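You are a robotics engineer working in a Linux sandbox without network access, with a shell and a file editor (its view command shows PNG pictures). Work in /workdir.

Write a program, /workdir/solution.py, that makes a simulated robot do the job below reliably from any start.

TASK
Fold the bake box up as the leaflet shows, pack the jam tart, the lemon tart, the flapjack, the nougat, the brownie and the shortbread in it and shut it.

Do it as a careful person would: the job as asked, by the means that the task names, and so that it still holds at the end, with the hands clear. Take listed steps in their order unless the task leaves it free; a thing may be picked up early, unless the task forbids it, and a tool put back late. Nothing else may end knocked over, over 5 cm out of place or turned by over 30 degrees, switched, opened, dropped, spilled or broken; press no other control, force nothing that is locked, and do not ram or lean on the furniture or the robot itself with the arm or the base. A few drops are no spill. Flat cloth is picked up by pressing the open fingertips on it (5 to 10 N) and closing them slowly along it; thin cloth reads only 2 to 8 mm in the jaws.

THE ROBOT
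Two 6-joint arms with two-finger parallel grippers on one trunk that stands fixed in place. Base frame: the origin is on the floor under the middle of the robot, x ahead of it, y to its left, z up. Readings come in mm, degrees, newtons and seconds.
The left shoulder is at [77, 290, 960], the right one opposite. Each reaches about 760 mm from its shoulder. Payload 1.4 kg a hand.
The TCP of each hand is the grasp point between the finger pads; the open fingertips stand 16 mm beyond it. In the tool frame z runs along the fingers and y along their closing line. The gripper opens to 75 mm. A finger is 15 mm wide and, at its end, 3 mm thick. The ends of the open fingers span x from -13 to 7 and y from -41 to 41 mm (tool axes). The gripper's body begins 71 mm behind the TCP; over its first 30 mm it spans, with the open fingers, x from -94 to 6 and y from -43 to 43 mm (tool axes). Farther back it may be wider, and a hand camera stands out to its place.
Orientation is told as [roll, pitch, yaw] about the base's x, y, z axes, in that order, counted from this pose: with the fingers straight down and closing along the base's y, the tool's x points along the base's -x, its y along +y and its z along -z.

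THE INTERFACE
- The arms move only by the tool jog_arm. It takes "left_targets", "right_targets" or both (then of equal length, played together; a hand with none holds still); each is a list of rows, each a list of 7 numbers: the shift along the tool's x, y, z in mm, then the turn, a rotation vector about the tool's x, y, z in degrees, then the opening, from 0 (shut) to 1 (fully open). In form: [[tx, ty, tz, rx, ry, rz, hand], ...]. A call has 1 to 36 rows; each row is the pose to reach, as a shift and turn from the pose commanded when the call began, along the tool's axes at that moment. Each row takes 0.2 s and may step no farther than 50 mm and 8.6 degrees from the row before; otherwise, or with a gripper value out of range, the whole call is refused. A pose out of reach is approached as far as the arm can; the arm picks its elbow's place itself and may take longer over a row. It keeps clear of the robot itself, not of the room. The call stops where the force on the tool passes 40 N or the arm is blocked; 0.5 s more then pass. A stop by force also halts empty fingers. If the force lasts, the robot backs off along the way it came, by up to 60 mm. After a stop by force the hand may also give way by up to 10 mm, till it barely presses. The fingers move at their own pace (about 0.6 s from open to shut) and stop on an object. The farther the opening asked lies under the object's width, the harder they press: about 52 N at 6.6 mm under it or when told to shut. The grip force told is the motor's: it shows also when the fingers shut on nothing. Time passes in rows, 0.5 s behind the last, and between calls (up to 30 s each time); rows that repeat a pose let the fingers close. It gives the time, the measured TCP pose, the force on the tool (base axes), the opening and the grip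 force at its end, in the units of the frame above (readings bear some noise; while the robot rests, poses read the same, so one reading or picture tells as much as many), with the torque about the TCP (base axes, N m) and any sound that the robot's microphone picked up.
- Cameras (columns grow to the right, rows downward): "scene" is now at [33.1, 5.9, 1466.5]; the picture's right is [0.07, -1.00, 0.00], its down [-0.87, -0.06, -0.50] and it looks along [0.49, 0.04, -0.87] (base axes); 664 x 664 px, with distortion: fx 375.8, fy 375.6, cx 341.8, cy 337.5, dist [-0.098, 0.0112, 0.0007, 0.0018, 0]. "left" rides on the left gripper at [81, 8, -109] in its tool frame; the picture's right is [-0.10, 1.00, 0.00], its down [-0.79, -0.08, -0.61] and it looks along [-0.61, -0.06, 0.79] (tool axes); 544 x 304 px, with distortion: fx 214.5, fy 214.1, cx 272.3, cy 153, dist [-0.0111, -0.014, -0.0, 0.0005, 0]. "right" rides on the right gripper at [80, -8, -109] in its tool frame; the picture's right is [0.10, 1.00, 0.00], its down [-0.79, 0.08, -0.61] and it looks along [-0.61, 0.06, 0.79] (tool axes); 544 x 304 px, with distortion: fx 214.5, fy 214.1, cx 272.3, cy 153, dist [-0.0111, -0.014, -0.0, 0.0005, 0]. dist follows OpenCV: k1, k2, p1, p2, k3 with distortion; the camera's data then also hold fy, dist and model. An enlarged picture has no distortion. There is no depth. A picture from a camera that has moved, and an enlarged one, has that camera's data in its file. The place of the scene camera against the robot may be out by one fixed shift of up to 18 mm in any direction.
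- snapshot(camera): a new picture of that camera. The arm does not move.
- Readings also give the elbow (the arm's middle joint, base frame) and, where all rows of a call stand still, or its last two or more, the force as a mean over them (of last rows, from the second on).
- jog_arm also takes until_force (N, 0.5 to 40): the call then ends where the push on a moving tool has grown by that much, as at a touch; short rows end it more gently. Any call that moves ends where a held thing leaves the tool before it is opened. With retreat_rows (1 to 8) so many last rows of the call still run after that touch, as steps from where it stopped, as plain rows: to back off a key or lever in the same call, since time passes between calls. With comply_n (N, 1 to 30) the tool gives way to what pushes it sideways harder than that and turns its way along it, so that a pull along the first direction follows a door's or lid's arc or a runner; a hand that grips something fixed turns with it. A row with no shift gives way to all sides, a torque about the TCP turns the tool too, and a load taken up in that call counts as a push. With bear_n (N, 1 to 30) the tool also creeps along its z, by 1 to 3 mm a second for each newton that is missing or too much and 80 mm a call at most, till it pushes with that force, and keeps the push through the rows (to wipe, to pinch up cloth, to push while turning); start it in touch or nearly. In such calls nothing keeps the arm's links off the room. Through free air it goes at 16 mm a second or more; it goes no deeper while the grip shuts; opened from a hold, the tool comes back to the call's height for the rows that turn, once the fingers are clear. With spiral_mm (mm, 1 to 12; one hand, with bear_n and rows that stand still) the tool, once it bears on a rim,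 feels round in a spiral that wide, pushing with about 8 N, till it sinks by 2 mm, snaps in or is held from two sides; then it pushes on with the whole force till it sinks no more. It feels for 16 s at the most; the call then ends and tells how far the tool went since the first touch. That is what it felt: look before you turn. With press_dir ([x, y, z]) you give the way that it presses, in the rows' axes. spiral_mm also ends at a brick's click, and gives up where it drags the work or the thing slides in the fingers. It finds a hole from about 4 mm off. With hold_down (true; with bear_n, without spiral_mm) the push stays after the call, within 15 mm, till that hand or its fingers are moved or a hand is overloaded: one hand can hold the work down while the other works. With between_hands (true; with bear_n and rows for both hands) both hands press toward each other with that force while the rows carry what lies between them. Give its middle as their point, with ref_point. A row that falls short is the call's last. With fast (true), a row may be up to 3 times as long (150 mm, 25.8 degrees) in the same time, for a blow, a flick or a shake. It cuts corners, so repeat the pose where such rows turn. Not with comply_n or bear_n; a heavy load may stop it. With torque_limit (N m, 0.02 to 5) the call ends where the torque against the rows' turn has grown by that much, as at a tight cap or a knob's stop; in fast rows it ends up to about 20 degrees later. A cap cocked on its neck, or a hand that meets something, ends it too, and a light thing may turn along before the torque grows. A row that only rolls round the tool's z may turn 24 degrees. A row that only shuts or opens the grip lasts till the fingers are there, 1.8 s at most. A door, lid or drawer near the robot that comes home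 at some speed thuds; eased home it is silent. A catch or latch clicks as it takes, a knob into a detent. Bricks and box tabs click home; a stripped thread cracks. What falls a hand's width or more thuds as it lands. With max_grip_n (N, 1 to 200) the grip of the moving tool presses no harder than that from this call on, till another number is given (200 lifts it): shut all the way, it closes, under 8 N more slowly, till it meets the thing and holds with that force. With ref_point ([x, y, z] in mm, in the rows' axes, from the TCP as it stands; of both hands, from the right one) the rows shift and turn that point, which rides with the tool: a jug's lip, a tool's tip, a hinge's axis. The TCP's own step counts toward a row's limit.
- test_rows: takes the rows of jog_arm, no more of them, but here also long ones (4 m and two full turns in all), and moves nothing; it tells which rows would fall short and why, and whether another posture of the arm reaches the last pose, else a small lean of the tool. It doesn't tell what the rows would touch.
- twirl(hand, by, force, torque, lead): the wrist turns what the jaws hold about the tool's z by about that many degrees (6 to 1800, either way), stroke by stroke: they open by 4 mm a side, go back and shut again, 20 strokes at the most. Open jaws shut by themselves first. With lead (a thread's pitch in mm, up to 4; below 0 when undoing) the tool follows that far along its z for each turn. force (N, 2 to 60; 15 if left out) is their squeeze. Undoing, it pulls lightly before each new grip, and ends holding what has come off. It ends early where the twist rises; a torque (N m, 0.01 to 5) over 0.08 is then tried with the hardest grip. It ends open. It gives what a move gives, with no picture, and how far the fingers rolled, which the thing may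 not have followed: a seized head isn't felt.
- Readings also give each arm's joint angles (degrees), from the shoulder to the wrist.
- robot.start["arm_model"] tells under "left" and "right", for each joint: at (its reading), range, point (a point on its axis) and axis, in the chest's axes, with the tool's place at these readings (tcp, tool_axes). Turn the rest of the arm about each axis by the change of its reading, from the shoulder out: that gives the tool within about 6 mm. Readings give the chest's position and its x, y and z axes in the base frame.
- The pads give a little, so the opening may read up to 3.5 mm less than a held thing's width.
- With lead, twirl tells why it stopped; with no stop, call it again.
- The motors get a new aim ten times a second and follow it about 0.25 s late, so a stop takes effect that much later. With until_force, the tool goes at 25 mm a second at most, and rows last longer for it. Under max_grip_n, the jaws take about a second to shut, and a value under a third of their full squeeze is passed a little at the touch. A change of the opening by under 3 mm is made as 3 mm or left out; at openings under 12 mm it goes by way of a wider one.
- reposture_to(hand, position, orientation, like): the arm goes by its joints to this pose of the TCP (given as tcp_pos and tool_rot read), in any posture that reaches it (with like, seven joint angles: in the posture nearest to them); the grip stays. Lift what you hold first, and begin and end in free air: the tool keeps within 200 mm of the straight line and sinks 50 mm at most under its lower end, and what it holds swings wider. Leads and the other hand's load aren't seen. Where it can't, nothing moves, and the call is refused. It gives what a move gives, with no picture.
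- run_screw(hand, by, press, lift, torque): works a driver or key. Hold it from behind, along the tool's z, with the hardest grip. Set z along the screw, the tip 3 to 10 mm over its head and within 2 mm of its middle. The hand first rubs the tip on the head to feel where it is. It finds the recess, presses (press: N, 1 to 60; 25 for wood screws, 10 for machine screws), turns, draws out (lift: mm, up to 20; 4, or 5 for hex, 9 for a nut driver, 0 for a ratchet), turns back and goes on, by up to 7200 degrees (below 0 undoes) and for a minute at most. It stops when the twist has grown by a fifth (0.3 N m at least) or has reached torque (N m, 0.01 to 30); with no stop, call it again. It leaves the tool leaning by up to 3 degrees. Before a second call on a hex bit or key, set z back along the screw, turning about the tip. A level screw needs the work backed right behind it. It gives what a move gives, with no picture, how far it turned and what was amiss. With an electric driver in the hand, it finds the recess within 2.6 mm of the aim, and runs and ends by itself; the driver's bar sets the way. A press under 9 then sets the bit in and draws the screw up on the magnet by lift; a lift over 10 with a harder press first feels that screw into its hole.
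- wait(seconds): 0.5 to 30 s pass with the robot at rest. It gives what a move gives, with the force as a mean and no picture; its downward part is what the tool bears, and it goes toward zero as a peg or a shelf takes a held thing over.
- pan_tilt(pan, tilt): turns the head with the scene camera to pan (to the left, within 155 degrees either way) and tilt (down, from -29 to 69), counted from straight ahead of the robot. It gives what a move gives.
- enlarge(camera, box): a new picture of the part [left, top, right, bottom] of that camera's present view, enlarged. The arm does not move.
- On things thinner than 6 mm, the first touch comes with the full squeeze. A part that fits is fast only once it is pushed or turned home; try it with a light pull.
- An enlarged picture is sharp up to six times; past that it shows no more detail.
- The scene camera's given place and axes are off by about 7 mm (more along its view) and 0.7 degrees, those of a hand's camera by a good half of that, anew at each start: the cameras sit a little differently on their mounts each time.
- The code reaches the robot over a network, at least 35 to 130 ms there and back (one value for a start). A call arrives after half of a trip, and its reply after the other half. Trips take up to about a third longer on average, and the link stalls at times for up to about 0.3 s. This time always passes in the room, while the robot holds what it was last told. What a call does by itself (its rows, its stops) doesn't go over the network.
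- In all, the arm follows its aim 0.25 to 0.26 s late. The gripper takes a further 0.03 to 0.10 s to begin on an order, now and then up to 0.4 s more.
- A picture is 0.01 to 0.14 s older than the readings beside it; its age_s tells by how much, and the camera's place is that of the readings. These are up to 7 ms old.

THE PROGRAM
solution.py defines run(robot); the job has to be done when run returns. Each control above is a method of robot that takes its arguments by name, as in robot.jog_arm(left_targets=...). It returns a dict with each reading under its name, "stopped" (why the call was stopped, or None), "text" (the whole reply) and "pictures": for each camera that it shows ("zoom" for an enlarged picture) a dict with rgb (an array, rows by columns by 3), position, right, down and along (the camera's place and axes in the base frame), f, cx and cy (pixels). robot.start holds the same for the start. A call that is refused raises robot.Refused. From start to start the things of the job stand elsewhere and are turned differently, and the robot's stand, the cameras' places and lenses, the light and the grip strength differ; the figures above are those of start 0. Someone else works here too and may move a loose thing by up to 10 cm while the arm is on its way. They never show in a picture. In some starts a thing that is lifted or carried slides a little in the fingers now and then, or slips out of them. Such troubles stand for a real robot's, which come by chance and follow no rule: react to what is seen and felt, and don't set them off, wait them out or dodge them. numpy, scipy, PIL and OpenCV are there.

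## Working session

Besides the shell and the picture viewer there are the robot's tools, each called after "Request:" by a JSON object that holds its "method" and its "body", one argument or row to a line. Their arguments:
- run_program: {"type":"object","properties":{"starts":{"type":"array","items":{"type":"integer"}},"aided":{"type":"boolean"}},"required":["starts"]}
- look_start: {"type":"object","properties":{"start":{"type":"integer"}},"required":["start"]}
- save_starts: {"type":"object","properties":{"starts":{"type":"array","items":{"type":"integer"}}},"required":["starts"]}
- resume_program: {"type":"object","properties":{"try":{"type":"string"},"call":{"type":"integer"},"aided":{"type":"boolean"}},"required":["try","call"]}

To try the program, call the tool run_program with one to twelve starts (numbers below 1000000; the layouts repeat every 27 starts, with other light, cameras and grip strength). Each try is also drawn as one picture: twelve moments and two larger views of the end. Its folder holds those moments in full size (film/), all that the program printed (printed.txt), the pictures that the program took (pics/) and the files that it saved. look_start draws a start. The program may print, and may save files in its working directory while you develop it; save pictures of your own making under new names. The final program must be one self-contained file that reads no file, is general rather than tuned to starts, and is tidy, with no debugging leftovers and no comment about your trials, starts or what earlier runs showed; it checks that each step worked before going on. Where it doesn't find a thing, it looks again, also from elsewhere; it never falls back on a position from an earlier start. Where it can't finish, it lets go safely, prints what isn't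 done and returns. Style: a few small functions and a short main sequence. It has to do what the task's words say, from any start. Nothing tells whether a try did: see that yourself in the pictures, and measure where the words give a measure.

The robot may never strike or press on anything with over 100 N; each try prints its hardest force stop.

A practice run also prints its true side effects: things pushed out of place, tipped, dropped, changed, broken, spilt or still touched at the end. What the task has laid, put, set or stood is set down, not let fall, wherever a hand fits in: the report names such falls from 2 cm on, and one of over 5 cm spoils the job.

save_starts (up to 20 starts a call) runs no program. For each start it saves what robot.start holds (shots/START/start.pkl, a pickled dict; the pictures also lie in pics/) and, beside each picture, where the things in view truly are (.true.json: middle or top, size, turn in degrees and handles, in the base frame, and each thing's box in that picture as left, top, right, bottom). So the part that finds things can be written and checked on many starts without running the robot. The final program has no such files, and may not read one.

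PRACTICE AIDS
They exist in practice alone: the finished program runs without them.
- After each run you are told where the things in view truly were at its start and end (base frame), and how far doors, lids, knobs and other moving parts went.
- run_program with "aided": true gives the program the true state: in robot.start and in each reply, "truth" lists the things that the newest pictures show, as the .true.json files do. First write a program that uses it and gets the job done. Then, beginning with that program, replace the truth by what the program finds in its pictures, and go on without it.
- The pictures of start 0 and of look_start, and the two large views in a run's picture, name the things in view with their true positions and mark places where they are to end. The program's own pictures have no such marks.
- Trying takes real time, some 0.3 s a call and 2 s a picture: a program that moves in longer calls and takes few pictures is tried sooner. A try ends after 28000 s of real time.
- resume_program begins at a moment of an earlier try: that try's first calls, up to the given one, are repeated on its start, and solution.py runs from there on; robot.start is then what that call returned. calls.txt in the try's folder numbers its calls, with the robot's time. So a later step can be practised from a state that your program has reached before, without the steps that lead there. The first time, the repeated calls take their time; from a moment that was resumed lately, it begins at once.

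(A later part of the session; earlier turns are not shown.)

```bash
cd /workdir; cat src/a_arm.py src/b_box.py
```

```text
import contextlib
import copy
import itertools
import math
import re
from typing import NamedTuple

import cv2
import numpy as np
from scipy.ndimage import gaussian_filter, map_coordinates
from scipy.optimize import least_squares
from scipy.spatial import ConvexHull
from scipy.spatial.distance import cdist
from scipy.spatial.transform import Rotation

# Lengths are in mm, angles in degrees, forces in newtons.
HANDS = ('left', 'right')
SHOULDER = {'left': np.array([60, 300, 960.0]), 'right': np.array([60, -300, 960.0])}
LIMITS = np.array([[-140, -88, 24, -88, -88, -118], [140, 118, 175, 88, 88, 118]])
STIFFNESS = np.array([80, 80, 80, 10, 10, 10]) * 1000.0
LEVERS = np.array([400, 400, 350, 220, 170, 60])
FRICTION = np.array([0.17, 0.45, 0.4, 0.3, 0.27, 0.25])
DOWN = np.diag([-1.0, 1.0, -1.0])
X, Y, UP = np.eye(3)
TIP = np.array([-2, 0, 15.5])
TABLE, CARD = 740.0, 2.8


class Trouble(Exception):
    """A step cannot go on."""


def other(hand):
    return HANDS[hand == 'left']


def unit(v):
    return v / np.linalg.norm(v, axis=-1, keepdims=True)


def turn(axis, angle):
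    """The rotation matrices about an axis, for one angle or an array of them."""
    x, y, z = axis
    K = np.array([[0, -z, y], [z, 0, -x], [-y, x, 0]]) / np.sqrt(x * x + y * y + z * z)
    a = np.radians(angle)[..., None, None]
    return np.eye(3) + np.sin(a) * K + (1 - np.cos(a)) * (K @ K)


def spun(vector):
    return Rotation.from_rotvec(vector, degrees=True).as_matrix()


def spin_of(R):
    return Rotation.from_matrix(R).as_rotvec(degrees=True)


def polar(a, b, angle):
    return a * np.cos(np.radians(angle)) + b * np.sin(np.radians(angle))


def aim(azimuth, tilt, roll):
    """The fingers point down, lean by tilt toward azimuth, and are rolled about themselves."""
    return turn(UP, azimuth) @ turn(-Y, tilt) @ turn(UP, roll) @ DOWN


def chain(hand, q):
    """The joints' places and axes, the TCP and the tool's axes at these joint angles."""
    p, R, points, axes = SHOULDER[hand], np.eye(3), [], []
    for axis, angle, link in zip((UP, Y, Y, Y, UP, X), q - [0, 0, 90, 0, 0, 0],
                                 ((20, 0, 0), (0, 0, 264), (245, 0, 60), (74, 0, 0), (0, 0, 0), (166.3, 0, -44))):
        points.append(p)
        axes.append(R @ axis)
        R = R @ turn(axis, angle)
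        p = p + R @ link
    return np.array(points), np.array(axes), p, R @ turn(Y, 90)


def forward(hand, q):
    return chain(hand, q)[2:]


def inverse(hand, p, R):
    """The joint angles of tool poses, and how many degrees each pose keeps from the nearest limit."""
    w = p - 166.3 * R[..., 2] - 44 * R[..., 0] - SHOULDER[hand]
    azimuth = np.degrees(np.arctan2(w[..., 1], w[..., 0]))
    R = turn(UP, -azimuth) @ R
    yaw = np.degrees(np.arcsin(np.clip(R[..., 1, 2], -1, 1)))
    pitch = np.arctan2(-R[..., 0, 2], -R[..., 2, 2]) + np.pi / 2
    r, h = np.hypot(w[..., 0], w[..., 1]) - 20 - 74 * np.cos(pitch), w[..., 2] + 74 * np.sin(pitch)
    d, a, b = np.hypot(r, h), 264.0, 252.2
    shoulder = 90 - np.degrees(np.arctan2(h, r) + np.arccos(np.clip((a * a + d * d - b * b) / (2 * a * d), -1, 1)))
    elbow = 193.76 - np.degrees(np.arccos(np.clip((a * a + b * b - d * d) / (2 * a * b), -1, 1)))
    pitch = np.degrees(pitch)
    M = np.swapaxes(turn(Y, pitch) @ turn(UP, yaw) @ turn(Y, 90), -1, -2) @ R
    roll = np.degrees(np.arctan2(M[..., 1, 0], M[..., 0, 0]))
    q = np.stack([azimuth, shoulder, elbow, pitch - shoulder - elbow + 90, yaw, roll], -1)
    return q, np.minimum(np.minimum(q - LIMITS[0], LIMITS[1] - q).min(-1), a + b - d)


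class Pose:
    """A hand's true pose and opening, with the force that it is to exert at a point."""

    def __init__(self, point, R, gap, force=(0, 0, 0), tool_point=TIP):
        self.point, self.R, self.gap, self.force = np.array(point, float), R, gap, np.array(force, float)
        self.p, self.extra = self.point - R @ tool_point, np.zeros(6)

    def shifted(self, by, gap=None):
        return Pose(self.p + self.R @ TIP + by, self.R, self.gap if gap is None else gap)

    def finger(self, sign):
        return self.p + self.R @ (TIP + sign * self.gap / 2 * Y)

    def hull(self):
        """Points all over the hand and its camera."""
        return (HAND + self.gap / 2 * np.outer(FINGER_SIDE, Y)) @ self.R.T + self.p


def hand_shape():
    """Points on the shut hand in the tool's axes, and the way each goes as it opens."""
    points = []
    for z, x0, thick in ((15.5, -8, 3.5), (5, -15, 5), (-5, -22, 7), (-17, -31, 10), (-30, -42, 14), (-42, -52, 19), (-55, -68, 25)):
        points += [(x, s * y, z, s) for x in np.linspace(x0, 5, 2 - x0 // 20) for s in (-1, 1) for y in (0, thick)]
    points += [(x, y, z, 0) for x in np.linspace(-94, 6, 5) for y in np.linspace(-55, 55, 5) for z in (-72, -100)]
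    points += [(-44 + 32 * np.cos(a), 32 * np.sin(a), z, 0) for a in np.arange(6) * np.pi / 3 for z in (-130, -160, -190)]
    points += [(88 + x, y, -118 + z, 0) for x in (-17, 17) for y in (-22, 22) for z in (-17, 17)]
    points += [(x, 0, -149 + 0.3 * x, 0) for x in (10, 40)]
    return np.array(points)[:, :3], np.array(points)[:, 3]


HAND, FINGER_SIDE = hand_shape()
CORNERS = np.array([*itertools.product((-94, 6), (-55, 55), (-72, -100)), *itertools.product([105], (-22, 22), (-101, -135)), TIP])


def arm_balls(hand, poses):
    """Balls (x, y, z, radius) that cover the arm and its hand in these poses."""
    balls = []
    for pose in poses:
        joints = chain(hand, inverse(hand, pose.p, pose.R)[0])[0]
        line = np.vstack([np.linspace(joints[1], joints[2], 5), np.linspace(joints[2], joints[3], 6), joints[4]])
        balls += [np.c_[line, np.full(len(line), 60)], np.c_[pose.hull(), np.full(len(HAND), 3)]]
    return np.vstack(balls)


def arm_parts(hand, pose):
    """Groups of points whose outlines cover the arm in a picture."""
    hull, joints = pose.hull(), chain(hand, inverse(hand, pose.p, pose.R)[0])[0]
    ball = 62 * np.vstack([np.eye(3), -np.eye(3), unit(np.array(list(itertools.product((-1, 1), repeat=3))))])
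    links = [np.vstack([a + ball, b + ball]) for a, b in zip(joints[1:4], joints[2:5])]
    return [hull[FINGER_SIDE == 1], hull[FINGER_SIDE == -1], hull[(FINGER_SIDE == 0) & (HAND[:, 0] < 8)], hull[HAND[:, 0] > 8]] + links


def clearance(a, b):
    return (cdist(a[:, :3], b[:, :3]) - a[:, 3:] - b[:, 3]).min()


def leeway(hand, p, R):
    """How far tool poses keep from the joints' limits and from the board that the arms stand on."""
    x, z = (R[..., k, :] @ CORNERS.T + p[..., k, None] for k in (0, 2))
    return np.minimum(inverse(hand, p, R)[1], 0.8 * np.maximum(x - 182, z - 888).min(-1))


def reach(hand, poses):
    return leeway(hand, np.array([x.p for x in poses]), np.array([x.R for x in poses])).min()


def in_steps(stations, step):
    """The rows (place, axes, opening) that lead from the first station through the others, slowly near the table."""
    rows = []
    for (p0, R0, g0), (p1, R1, g1) in zip(stations, stations[1:]):
        spin, most = spin_of(R0.T @ R1), min(step, 14 if min(p0[2], p1[2]) < TABLE + 70 else 45)
        n = int(max(np.linalg.norm(p1 - p0) / most, np.linalg.norm(spin) / min(8, step))) + 1
        rows += [(p0 + t * (p1 - p0), R0 @ spun(t * spin), g0 + t * (g1 - g0)) for t in np.arange(1, n + 1) / n]
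    return rows


class Arms:
    """Moves the hands by true poses: it allows for the joints' zero errors and for their give under load."""

    def __init__(self, robot):
        self.robot, self.reply = robot, robot.start
        self.zero = {h: np.zeros(6) for h in HANDS}
        self.laden, self.clicks = False, 0
        self.lose_track()

    def lose_track(self):
        """At the start and after a stop, only the readings tell what the arms were last told."""
        self.told = {h: (*self.read(h), self.gap(h)) for h in HANDS}
        self.trail = {h: self.joints(h) - self.zero[h] for h in HANDS}
        self.unsure = set(HANDS)

    def read(self, hand):
        R = Rotation.from_euler('xyz', self.reply[hand + '_tool_rot'], degrees=True).as_matrix() @ DOWN
        return np.array(self.reply[hand + '_tcp_pos'], float), R

    def gap(self, hand):
        return self.reply[hand + '_finger_gap']

    def joints(self, hand):
        return inverse(hand, *self.read(hand))[0] + self.zero[hand]

    def pose(self, hand):
        p, R = forward(hand, self.joints(hand))
        return Pose(p + R @ TIP, R, self.gap(hand))

    def command(self, hand, pose):
        q = inverse(hand, pose.p, pose.R)[0]
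        points, axes = chain(hand, q)[:2]
        give = np.degrees(np.cross(axes, pose.point - points) @ pose.force / STIFFNESS)
        q = q - self.zero[hand]
        self.trail[hand] = np.clip(self.trail[hand], q - FRICTION, q + FRICTION)
        return (*forward(hand, np.clip(2 * q - self.trail[hand] + give + pose.extra, *LIMITS)), pose.gap)

    def move(self, hand, way, step=30.0, **options):
        """Goes through these poses, by at most step mm in a row. Card that slips from between the fingers does not end it."""
        rows = [self.command(hand, pose) for pose in way]
        while rows:
            rows = in_steps([self.told[hand]] + rows, step)
            count, (p0, R0, _) = math.ceil(len(rows) / math.ceil(len(rows) / 36)), self.told[hand]
            targets = [[*map(float, R0.T @ (p - p0)), *map(float, spin_of(R0.T @ R)), float(np.clip(g / 75, 0, 1))] for p, R, g in rows[:count]]
            due = self.reply['time_s'] + 0.2 * count
            self.reply = self.robot.jog_arm(**{hand + '_targets': targets}, **options)
            self.told[hand], stop = rows[count - 1], self.reply['stopped']
            self.clicks += self.reply['text'].count('click')
            if stop or self.reply['time_s'] < due:
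                self.lose_track()
                note('STOP ' + ' '.join(l for l in self.reply['text'].split('\n') if 'row' in l or 'reach' in l)[:90], hand)
                if self.laden or 'left the tool' not in (stop or ''):
                    raise Trouble(f"the {hand} arm was stopped: {stop or 'its way is out of reach'}")
                count = int(re.search(r'row (\d+)', stop + f' row {count}')[1])
                self.anchor(hand)
            rows = rows[count:]

    def follow(self, hand, way, most=8.0, extra=np.zeros(6), tries=1, **options):
        """Goes pose by pose, and makes up for what the soft joints lag with up to so much more force."""
        for pose in way:
            for _ in range(tries):
                pose.extra = extra
                self.move(hand, [pose], 14, **options)
                extra = extra + 0.8 * (inverse(hand, pose.p, pose.R)[0] - self.joints(hand))
                extra = extra / max(1, np.abs(np.radians(extra) * STIFFNESS / LEVERS).max() / most)
                if np.linalg.norm(self.pose(hand).p - pose.p) < 7:
                    break
        return extra

    def way_to(self, hand, goal, height):
        """The poses that lead up, across by the joints, and down to the goal."""
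        def raised(pose, most=np.inf):
            high = pose.shifted(np.clip(TABLE + height - pose.point[2], 0, most) * UP)
            home = unit((SHOULDER[hand] - high.p) * [1, 1, 0])
            for _ in range(15):
                if inverse(hand, high.p, high.R)[0][2] < LIMITS[0, 2] + 3:
                    high = high.shifted(8 * home)
            return high
        here = self.pose(hand).shifted(0 * UP, self.told[hand][2])
        start, end = (inverse(hand, pose.p, pose.R)[0] for pose in (raised(here), raised(goal)))
        across = [forward(hand, q) for q in np.linspace(start, end, int(np.abs(start - end).max() / 7) + 2)]
        return [raised(here, 60), raised(here)] + [raised(Pose(p + R @ TIP, R, goal.gap)) for p, R in across[1:]] + [raised(goal, 60), goal]

    def travel(self, hand, goal, height=130):
        """Goes to the goal over the top of things, and slowly where it is low."""
        way, idle = self.way_to(hand, goal, height), arm_balls(other(hand), [self.pose(other(hand))])
        room = [clearance(arm_balls(hand, [pose]), idle) for pose in way]
        if min(room) < min(12, room[0] - 3):
            raise Trouble(f'the other arm is in the way of the {hand} one')
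        self.move(hand, way, 45)

    def park(self, *hands):
        for hand in hands:
            if np.linalg.norm(self.pose(hand).p - PARKED[hand].p) > 30:
                self.travel(hand, PARKED[hand])
            if hand in self.unsure:
                self.anchor(hand)

    def anchor(self, hand):
        """Rows count from the pose last commanded, which only an absolute move makes known."""
        p, R = self.told[hand][:2]
        self.reply = self.robot.reposture_to(hand=hand, position=p.tolist(), like=list(self.reply[hand + '_joint angles']),
                                             orientation=Rotation.from_matrix(R @ DOWN).as_euler('xyz', degrees=True).tolist())
        self.unsure.discard(hand)

    def wait(self, seconds):
        self.reply = self.robot.wait(seconds=seconds)


# From here the hands' cameras overlook the box, and the arms hide nothing from the head.
PARKED = {'left': Pose([254, 495, 995], aim(-25, 31, 8), 75), 'right': Pose([310, -350, 1075], aim(25, 34, 5), 75)}

def mirrored(points):
    return points + [(-u, v) for u, v in points[::-1]]


def die_line():
    """The panels of the flat blank (u to its right, v toward its lid): parent, point on the crease, way out, outline."""
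    panels = {
        'base': (None, (0, 0), (0, 0), mirrored([(91.5, -76.5), (91.5, 76.5)])),
        'front wall': ('base', (0, -76.5), (0, -1), mirrored([(91.5, -123.7), (91.5, -76.5)])),
        'wall top': ('front wall', (0, -123.7), (0, -1), mirrored([(87.5, -130.4), (87.5, -123.7)])),
        'inner wall': ('wall top', (0, -130.4), (0, -1),
                       mirrored([(32, -174.3), (35, -177.5), (64, -177.5), (67, -174.3), (85, -174.3), (87.5, -130.4)])),
        'back wall': ('base', (0, 76.5), (0, 1), mirrored([(91.5, 76.5), (91.5, 123.7)])),
        'lid': ('back wall', (0, 123.7), (0, 1), mirrored([(88, 123.7), (88, 267)])),
        'lid flap': ('lid', (0, 267), (0, 1), mirrored([(81, 267), (72, 305)]))}
    for side, s in (('left', -1), ('right', 1)):
        for name, parent, at, out, outline in (
                ('side', 'base', (91.5, 0), (1, 0), [(91.5, -73.3), (138.7, -73.3), (138.7, 73.3), (91.5, 73.3)]),
                ('front ear', side + ' side', (115.7, -73.3), (0, -1),
                 [(94.5, -132), (126, -132), (137, -111), (137, -73.3), (94.5, -73.3)]),
                ('back ear', side + ' side', (115.7, 73.3), (0, 1),
                 [(94.5, 73.3), (137, 73.3), (137, 107), (127, 126.5), (94.5, 126.5)]),
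                ('lid wing', 'lid', (88, 195), (1, 0),
                 [(88, 128), (95, 130), (103, 135), (115, 151), (126, 172), (126, 245), (88, 260)])):
            panels[side + ' ' + name] = (parent, (s * at[0], at[1]), (s * out[0], out[1]), [(s * u, v) for u, v in outline[::s]])
    return {name: (parent, np.array([*at, 0.0]), np.array([*out, 0.0]), np.array(outline, float))
            for name, (parent, at, out, outline) in panels.items()}


PANELS = die_line()
SIDES, EARS, WINGS = ([name for name in PANELS if name.endswith(kind)] for kind in ('side', 'ear', 'wing'))


class Box:
    """The blank's place (x, y, yaw) on the table and the angle of each crease."""

    def __init__(self, place, angles=None):
        self.place = np.array(place, float)
        self.angles = {name: 0.0 for name in PANELS} | (angles or {})
        self.frames = {'base': (turn(UP, self.place[2]), np.array([*self.place[:2], TABLE + CARD / 2]))}

    def but(self, angles=None, place=None):
        return Box(self.place if place is None else place, self.angles | (angles or {}))

    def frame(self, name):
        if name not in self.frames:
            parent, at, out, _ = PANELS[name]
            (R, t), fold = self.frame(parent), turn((out[1], -out[0], 0), self.angles[name])
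            self.frames[name] = R @ fold, t + R @ (at - fold @ at)
        return self.frames[name]

    def at(self, u, v, height=0.0):
        """The point so high over the table at these coordinates of the base."""
        R, t = self.frame('base')
        return t + R @ [u, v, height - CARD / 2]

    def crease(self, name):
        """A crease's middle, the way its flap points when unfolded, and the way it folds."""
        parent, at, out, _ = PANELS[name]
        R, t = self.frame(parent)
        return t + R @ at, R @ out, R[:, 2]

    def bend(self, name):
        """A flap's angle; the two creases of the wall top count as one."""
        return self.angles[name] + (self.angles['inner wall'] if name == 'wall top' else 0)

    def loose(self):
        """The creases that do not keep their angle exactly: the folded ones, and the ears on a folded side."""
        folded = {name for name in PANELS if abs(self.bend(name)) > 4}
        return [name for name in PANELS if name in folded or PANELS[name][0] in folded & {*SIDES, 'wall top'}]

    def balls(self, without=()):
        """Small balls along all edges that stand up from the table."""
        points = [[0, 0, 0]]
        for name in PANELS.keys() - set(without):
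            R, t = self.frame(name)
            points += [p for p in rim(name, 10) @ R.T + t if p[2] > TABLE + 10]
        return np.c_[points, np.full(len(points), 1.5)]

    def height(self):
        return self.footprint()[:, 2].max() - TABLE

    def footprint(self, names=PANELS):
        """Points along the panels' edges."""
        return np.vstack([rim(name, 40) @ self.frame(name)[0].T + self.frame(name)[1] for name in names])


def rim(name, step):
    corners = np.c_[PANELS[name][3], np.zeros(len(PANELS[name][3]))]
    return np.vstack([np.linspace(a, b, 1 + int(np.linalg.norm(a - b) / step), endpoint=False)
                      for a, b in zip(corners, np.roll(corners, 1, 0))])


def family(name):
    """A panel and all that hangs on it."""
    return [name] + [n for child in PANELS if PANELS[child][0] == name for n in family(child)]
```

```bash
cd /workdir; cat src/f_pack.py src/g_shut.py src/h_job.py
```

```text
PAD = np.array([-3, 0, 11.0])


def pick_pose(name, spot, twist, lean):
    """The open jaws round a pastry that lies at the spot."""
    length, width, height = FOOD[name][:3]
    return Pose(spot[:3] + height / 2 * UP, aim(spot[3] + twist, lean, 0), 20 + (length if twist % 180 else width), tool_point=PAD)


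def best_pick(job, hand, name, liked=15, facing=None):
    """How well this hand can take the pastry, and in which style."""
    things = np.vstack([job.box.balls()] + [[*(spot[:3] + 9 * UP), 21] for n, spot in job.food.items() if n != name])
    options = []
    for twist, lean in itertools.product(range(0, 360, 15 if 'tart' in name else 90), range(-20, 46, 5)):
        pose = pick_pose(name, job.food[name], twist, lean)
        cost = 0.3 * abs(lean - liked) + 0.3 * (pose.gap - 20 - FOOD[name].width) + 2 * max(0, 6 - room_round(pose, things))
        cost += 0 if facing is None else 0.2 * np.linalg.norm(spin_of(facing.T @ pose.R))
        options.append((min(reach(hand, [pose, pose.shifted(50 * UP)]), 20) - cost, (twist, lean)))
    return max(options)


def in_box(box, spot):
    """A spot's coordinates (u, v) on the box's base, or None where it lies outside."""
    R, t = box.frame('base')
    place = ((spot[:3] - t) @ R)[:2]
    return place if np.all(np.abs(place) < [88, 74]) else None


def free_slot(job, name):
    """The pastry's own slot, or the nearest free place where another pastry has come to lie on it."""
    taken = [place for spot in job.food.values() if (place := in_box(job.box, spot)) is not None]
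    places = np.array([FOOD[name].slot, *itertools.product(range(-54, 55, 6), range(-36, 37, 6))])
    room = cdist(places, taken + [(999, 999)]).min(1)
    return places[np.argmax(np.minimum(room, 43) - 0.03 * np.linalg.norm(places - places[0], axis=1))]


def slot_pose(box, name, slot, twist, lean, gap=0):
    return Pose(box.at(*slot, CARD + FOOD[name].height / 2), aim(box.place[2] + twist, lean, 0), gap, tool_point=PAD)


def slot_work(box, name, slot, hands, liked):
    def keys(box, *style):
        return [slot_pose(box, name, slot, *style, FOOD[name].width + 8).shifted(height * UP) for height in (0, 62)]
    styles = {(twist, lean): 0.2 * abs(lean - liked) for twist in range(0, 360, 90) for lean in range(-5, 41, 5)}
    return Work(box, keys, styles, (), hands=hands)


def pick_up(job, hand, name, lean):
    """Looks at a pastry from above, feels for what it stands on and takes it in a light grip. Gives the pose and its lean."""
    arms = job.arms
    above = pick_pose(name, job.food[name], *best_pick(job, hand, name, lean)[1]).shifted(50 * UP, 75)
    arms.travel(hand, above)
    job.look_at_food(hand, name)
    twist, lean = best_pick(job, hand, name, lean, above.R)[1]
    pose = pick_pose(name, job.food[name], twist, lean)
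    lag = arms.follow(hand, [pose.shifted(35 * UP), pose.shifted(20 * UP)], 3)
    arms.follow(hand, [pose.shifted(-11 * UP)], 3, lag)
    pose = pose.shifted(np.clip(arms.pose(hand).p[2] - pose.p[2] + 3.5, -7, 7) * UP)
    note('  felt %.1f' % (pose.p - pick_pose(name, job.food[name], twist, lean).p)[2])
    arms.follow(hand, [pose, pose.shifted(0 * UP, 0)], 3, lag, max_grip_n=4)
    arms.wait(2)
    note('  took %s %s %s' % (name, twist, lean), hand)
    if not 12 < arms.gap(hand) < pose.gap - 12:
        raise Trouble(f'the {name} is not in the fingers')
    return pose.shifted(0 * UP, 0), lean


def set_down(arms, hand, pose):
    arms.follow(hand, [pose.shifted(55 * UP), pose.shifted(25 * UP), pose], 3)
    note('  put', hand)
    arms.laden, loose = False, pose.shifted(0 * UP, arms.gap(hand) + 9)
    arms.move(hand, [loose] * 4 + [loose.shifted(60 * UP)], 10)


def pack(job, name):
    """Carries a pastry to its place in the box, just over the walls."""
    job.find_food(name)
    if in_box(job.box, job.food[name]) is not None:
        return
    arms, slot, picks = job.arms, free_slot(job, name), {hand: best_pick(job, hand, name) for hand in HANDS}
    best, (_, lean) = max(picks.values())
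    note('picks %s' % {h: round(p[0]) for h, p in picks.items()})
    if best < -15:
        raise Trouble(f'no hand reaches the {name}')
    hand, style = job.stage(slot_work(job.box, name, slot, [h for h in HANDS if picks[h][0] > min(best - 1, 10)], lean))
    taken, lean = pick_up(job, hand, name, style[1])
    arms.laden = True
    try:
        arms.travel(hand, slot_pose(job.box, name, slot, *style).shifted(60 * UP), 66)
        job.check_box()
        set_down(arms, hand, slot_pose(job.box, name, slot, *style).shifted(0.2 * abs(lean - style[1]) * UP))
    except Trouble:
        arms.wait(2)
        if arms.laden and arms.gap(hand) > 12:
            arms.travel(hand, taken.shifted(55 * UP), 66)
            set_down(arms, hand, taken)
        raise
    finally:
        arms.laden = False


def lift_pose(box, wall, flap, sign, lean, along, gap=26):
    """The jaws astride the lid flap, with the back wall and the flap at these angles."""
    R, t = box.but({'back wall': wall, 'lid': 0, 'lid flap': flap}).frame('lid flap')
    return Pose(t + R @ [along, 281, 0], R @ turn(UP, lean) @ np.column_stack([sign * X, sign * UP, -Y]), gap)


def lift_work(box):
    def keys(box, *style):
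        return [lift_pose(box, wall, 66, *style) for wall in (30, 0, 62)]
    return Work(box, keys, jaw_styles((-35, 0, 35)), family('lid'), pin_work(box, {(u, v): (5 - v) / 25 for v in (5, -20) for u in (0, -35, 35)}))


def raise_back(job):
    """Takes the lid by its flap and lifts it, so that the back wall stays partly up."""
    hand, style = job.stage(lift_work(job.box), 'back wall')
    rest = job.box.angles['back wall']
    start = lift_pose(job.box, rest, max(job.box.angles['lid flap'], 58), *style)
    job.hover(hand, start.shifted(-45 * start.R[:, 2]))
    job.arms.move(hand, [start.shifted(-45 * start.R[:, 2]), start] + [start.shifted(0 * UP, 1)] * 5, 12, max_grip_n=15)
    note('  pinched', hand)
    job.arms.follow(hand, [lift_pose(job.box, wall, 66, *style, 1) for wall in np.linspace(rest, 62, 7)], 3)
    job.arms.wait(4)
    note('  lifted', hand)
    way = [lift_pose(job.box, wall, 60, *style, gap) for wall, gap in [(42, 1), (24, 1)] + [(24, 30)] * 3]
    job.arms.move(hand, way + [way[-1].shifted(-45 * way[-1].R[:, 2])], 14)
    job.suppose('back wall', 22)
    job.survey()
    job.expect('back wall', 12)


def lid_pose(jaws, lid, gap=72, force=0):
    """The inner finger holds the lid at this angle, and the outer one is behind the back wall."""
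    along = np.interp(lid, [0, 55, 66, 90], [122, 60, 53, 48])
    tip = 50 * Y + along * polar(Y, X, lid)
    return jaws(*tip[:2], -30, gap, ((130 / along + force) * polar(X, Y, min(lid + 15, 80)))[:2])


def swing_way(box, jaws):
    """The inner finger pushes the lid's end until the back wall stands. Then it wipes down the lid, so that the box does not tip."""
    way = []
    for wall, back, below in [(box.angles['back wall'], 45, 28), *np.linspace((box.angles['back wall'], 10, 28), (85 - box.angles['lid'], 5, 22), 10)]:
        tip = 47.2 * polar(-X, Y, wall) + 143.3 * polar(-X, Y, wall + box.angles['lid']) - [back, below, 0]
        way.append(jaws(tip[0], max(tip[1], 12), -30, np.clip(2 * tip[1] - 20, 6, 72)))
    return way + [lid_pose(jaws, lid) for lid in np.linspace(5, 55, 11)]


def shut_work(box):
    def rear_keys(box, *style):
        jaws = Jaws(box, 'back wall', *style)
        return swing_way(box, jaws)[::5] + [lid_pose(jaws, 90)]

    def front_keys(box, *style):
        jaws = Jaws(box, 'front wall', *style)
        return [jaws(-6, 36, -30, 72), jaws(14, 56, -22, 72), jaws(25, 95, -22, 72)]
    return Work(box, rear_keys, jaw_styles((-20, 0, 20)), PANELS, Work(box, front_keys, jaw_styles((-20, 0, 20)), PANELS))


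def shut(job):
    """One hand swings the lid over and holds it; the other props the box, then bends the lid flap in and presses the lid home."""
    arms = job.arms
    rear, style, front_style = job.plan(shut_work(job.box), 'back wall', 'lid')
    front = other(rear)
    ahead = Jaws(job.box, 'front wall', *front_style)
    job.hover(front, ahead(-80, 16, -30, 72, finger=1))
    behind = Jaws(job.box, 'back wall', *style)
    arms.follow(front, [ahead(-80, 16, -30, 72, finger=1), ahead(-68, 10, -30, 72, finger=1)], 2)
    arms.move(front, [ahead(-68, 0, -30, 72, (0, force), finger=1) for force in (0, 12)], 10)
    arms.travel(rear, swing_way(job.box, behind)[0], job.box.height() + 70)
    arms.move(rear, swing_way(job.box, behind), 10)
    zoom(job, 'swung')
    arms.move(front, [ahead(-68, 0, -30, 72, finger=1), ahead(-30, 50, -26, 72), ahead(-30, 57, -22, 72)], 10)
    lag = arms.follow(rear, [lid_pose(behind, lid, gap) for lid, gap in ((58, 72), (62, 72), (65, 64), (65, 58))], 4)
    zoom(job, 'held')
    arms.follow(front, [ahead(inward, 57, -22, 72, (force, 0)) for inward, force in ((-15, 0), (-5, 1), (5, 2), (12, 3), (12, 3))], 4)
    zoom(job, 'tucked')
    lag = arms.follow(rear, [lid_pose(behind, lid, 58, 2) for lid in (69, 73, 77, 81, 83, 83)], 12, lag)
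    zoom(job, 'lowered')
    arms.move(front, [ahead(-15, 60, -22, 72), ahead(-15, 100, -22, 72), ahead(22, 100, -22, 72)], 12)
    zoom(job, 'out')
    arms.move(front, [ahead(22, 50, -22, 72, (0, force)) for force in (3, 3, 8, 8, 16, 16, 16)], 8)
    arms.wait(20)
    arms.move(rear, [lid_pose(behind, 90, 72).shifted(height * UP) for height in (10, 50)], 10)
    arms.move(front, [ahead(22, 50, -22, 72), ahead(22, 100, -22, 72)], 8)
    job.box = job.box.but({name: 90 for name in family('back wall') + EARS})
    job.survey()
    zoom(job, 'end')
    job.expect('back wall', 80)
    job.expect('lid', 82)


TRIES = 3


class Job:
    """The robot, what it knows of the box, the table and the pastries, and the hand that holds the box down."""

    def __init__(self, robot):
        self.robot, self.arms = robot, Arms(robot)
        self.cameras = Cameras(self.arms)
        self.box = self.table = self.held = None
        self.food, self.creases_at_work, self.locked = {}, (), []

    def survey(self):
        """Parks the arms and measures the box's place and its creases with all three cameras."""
        self.clear(*HANDS)
        for box, *spans in ((self.box,), (self.box, 132, 38), (self.box.but(place=(430, 150, 0)), 264, 180)):
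            if spans:
                box = match([self.cameras.enlarged('scene', self.table.grid[self.table.top > 0])], box, SLACK[:9], (), *spans)[1]
            views = self.cameras.watch(box)
            seen, box = match(views, box, SLACK, self.creases_at_work, 36, 8)
            if agreement(seen, box) > 0.65:
                doubted = [name for name in box.loose() if name not in self.locked and agreement(seen, box, [name]) < 0.45]
                seen, box = match_creases(seen, box, SLACK, doubted[:2])
                keep('survey', views, self.box, seen, box, [*self.creases_at_work, *doubted])
                self.box = box.but(dict.fromkeys(self.locked, 90))
                return
            keep('survey', views, self.box, seen, box, self.creases_at_work)
        raise Trouble('the box is not to be seen')

    def suppose(self, name, angle):
        """Tells the next survey at which angle a crease should be now."""
        self.box = self.box.but({name: self.box.angles[name] + angle - self.box.bend(name)})

    def expect(self, name, least):
        if self.box.bend(name) < least:
            raise Trouble(f'the {name} does not stay folded')

    def find_food(self, *names):
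        """Finds the pastries from the head, these at least."""
        self.clear(*HANDS)
        spots = [spot[:3] for spot in self.food.values()] + [self.box.at(0, 0)]
        for middles, span in [(spots, 125)] * bool(self.food) + [([(450, 0, TABLE)], 400)]:
            view = self.cameras.enlarged('scene', np.vstack([level_grid(middle, span, span) for middle in middles]).reshape(-1, 3))
            found = find_food(view, self.table.on_top, self.food)
            keep('food', view, found, self.food)
            self.food |= found
            if set(names) <= set(found):
                return
        raise Trouble(f'the {min(set(names) - set(found))} is not to be seen')

    def look_at_food(self, hand, name):
        view = self.cameras.whole(hand)
        score, spot = fit_pastry(balanced(view), name, self.food[name], 24)
        keep('food', view, {name: spot}, self.food[name])
        if score < 0:
            raise Trouble(f'the {name} is not where it was')
        self.food = {n: was + (spot - self.food[name]) * [1, 1, 0, 0] for n, was in self.food.items()} | {name: spot}

    def hover(self, hand, pose):
        """Brings a hand to rest straight above the pose, clear of the box, and checks that the box is still there."""
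        self.arms.travel(hand, pose.shifted(max(20, TABLE + 68 - pose.point[2]) * UP), self.box.height() + 50)
        self.check_box()

    def check_box(self):
        view = self.cameras.enlarged('scene', self.box.footprint())
        keep('check', [view], self.box, agreement([view], self.box, reach=5))
        if agreement([view], self.box, reach=5) < 0.45:
            raise Trouble('the box is not where it was')

    def hold(self, hand, style):
        pin = pin_pose(self.box, *style)
        self.hover(hand, pin)
        self.held = hand, pin
        self.arms.move(hand, [pin.shifted(height * UP) for height in (8, 4, 0, -3)] + [pin], 12)

    def clear(self, *hands):
        """Takes these hands off the box and out of the way; the one that holds it goes last."""
        holder, pin = self.held or (None, None)
        self.arms.park(*(hand for hand in hands if hand != holder))
        if holder in hands:
            self.held = None
            self.arms.move(holder, [pin.shifted(0 * UP), pin.shifted(30 * UP)], 12)
            self.arms.park(holder)

    def slide(self, shift, hand, style):
        """Slides and turns the box by so much (x, y, yaw)."""
        keys = slide_work(self.box).keys
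        way = [keys(self.box.but(place=on), *style) for on in np.linspace(self.box.place, self.box.place + shift, 12)]
        self.hover(hand, way[0][0])
        self.arms.move(hand, way[0][:1] * 3 + way[0][1:] * 6, 12, max_grip_n=15)
        if self.arms.gap(hand) > way[0][1].gap + 6:
            raise Trouble('the fingers do not close on the side wall')
        self.arms.move(hand, [poses[1] for poses in way + way[-1:]], 12)
        note('  slid', hand)
        self.box, last = self.box.but(place=self.box.place + shift), way[-1][0].shifted(0 * UP)
        self.arms.move(hand, [last] * 3 + [last.shifted(55 * UP)], 14)
        self.survey()

    def plan(self, work, *creases):
        """A good plan for the work on these creases. Where that needs it, the box is slid to a better place first."""
        self.clear(*HANDS)
        self.creases_at_work, plan = (), plan_here(work, self.box)
        for _ in range(4):
            score, move = plan_move(work, self.box, self.table) if plan[0] < 14 else (plan[0], None)
            if score < max(plan[0] + 4, -3):
                break
            note('plan %.0f -> %.0f %s' % (plan[0], score, move))
            self.slide(*move)
            plan = plan_here(work, self.box)
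        note('plan %.0f %s %s %s' % plan)
        if plan[0] < -3:
            raise Trouble('no hand reaches the box there')
        self.creases_at_work = creases
        return plan[1:]

    def stage(self, work, *creases):
        """Plans the work, and has the other hand pin the box where the work asks for that."""
        hand, style, pin = self.plan(work, *creases)
        if work.helper:
            self.hold(other(hand), pin)
        return hand, style

    def let_go(self):
        for hand in HANDS:
            self.arms.move(hand, [self.arms.pose(hand).shifted(0 * UP, min(75, self.arms.gap(hand) + 16))] * 3)
        self.clear(*HANDS)

    def do(self, step, *details):
        """Takes a step. After trouble the hands let go, the box is looked at afresh and the step is taken again."""
        for again in range(TRIES):
            try:
                if again:
                    self.let_go()
                    if self.box:
                        self.survey()
                note('== %s %s' % (step.__name__, details))
                return step(self, *details)
            except (Trouble, self.robot.Refused) as trouble:
                reason = trouble
                note('TROUBLE %s' % trouble)
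        raise Trouble(reason)


def get_ready(job):
    """Finds the blank, calibrates the arms and cameras on it, and maps the table."""
    job.arms.park(*HANDS)
    for pan, tilt in ((6, 62), (22, 56), (-10, 66)):
        job.robot.pan_tilt(pan=pan, tilt=tilt)
        seen, blank = match([job.cameras.whole('scene')], Box((430, 150, 0)), (20, 20, 5, 0, 0, 15, 0.7, 0.7, 0), (), 264, 180)
        if agreement(seen, blank) > 0.7:
            break
    else:
        raise Trouble('the blank is not to be seen')
    blank, errors = calibration(list(sightings(job.cameras, blank)), blank)
    for hand, (zero, mount) in errors.items():
        job.arms.zero[hand], job.cameras.mounts[hand] = zero, mount
        job.arms.move(hand, [PARKED[hand]])
    job.cameras.align(blank)
    job.box, job.table = blank, TableMap(job.cameras.parked['scene'], blank)
    job.find_food()


def easiest_first(job, work, names):
    names = list(names)
    while names:
        yield names.pop(np.argmax([plan_here(work(job.box, name), job.box)[0] for name in names]))


def steps(job):
    """The job's steps, in the leaflet's order."""
    yield get_ready,
    for side in easiest_first(job, flap_work, SIDES):
        yield fold_flap, side, 85
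    for ear in easiest_first(job, ear_work, EARS):
        yield fold_ear, ear
    yield fold_flap, 'wall top', 38
    yield raise_front,
    for side in SIDES:
        yield square_side, side
    yield lock_front,
    for wing in easiest_first(job, flap_work, WINGS):
        yield fold_flap, wing, 86
    yield fold_flap, 'lid flap', 45
    yield raise_back,
    for pastry in FOOD:
        yield pack, pastry
    yield shut,


def run(robot):
    job = Job(robot)
    for step, *details in steps(job):
        try:
            job.do(step, *details)
        except Trouble as trouble:
            print('Not done from this step on:', step.__name__.replace('_', ' '), *details[:1], f'({trouble})')
            with contextlib.suppress(Trouble, robot.Refused):
                job.let_go()
            return
```

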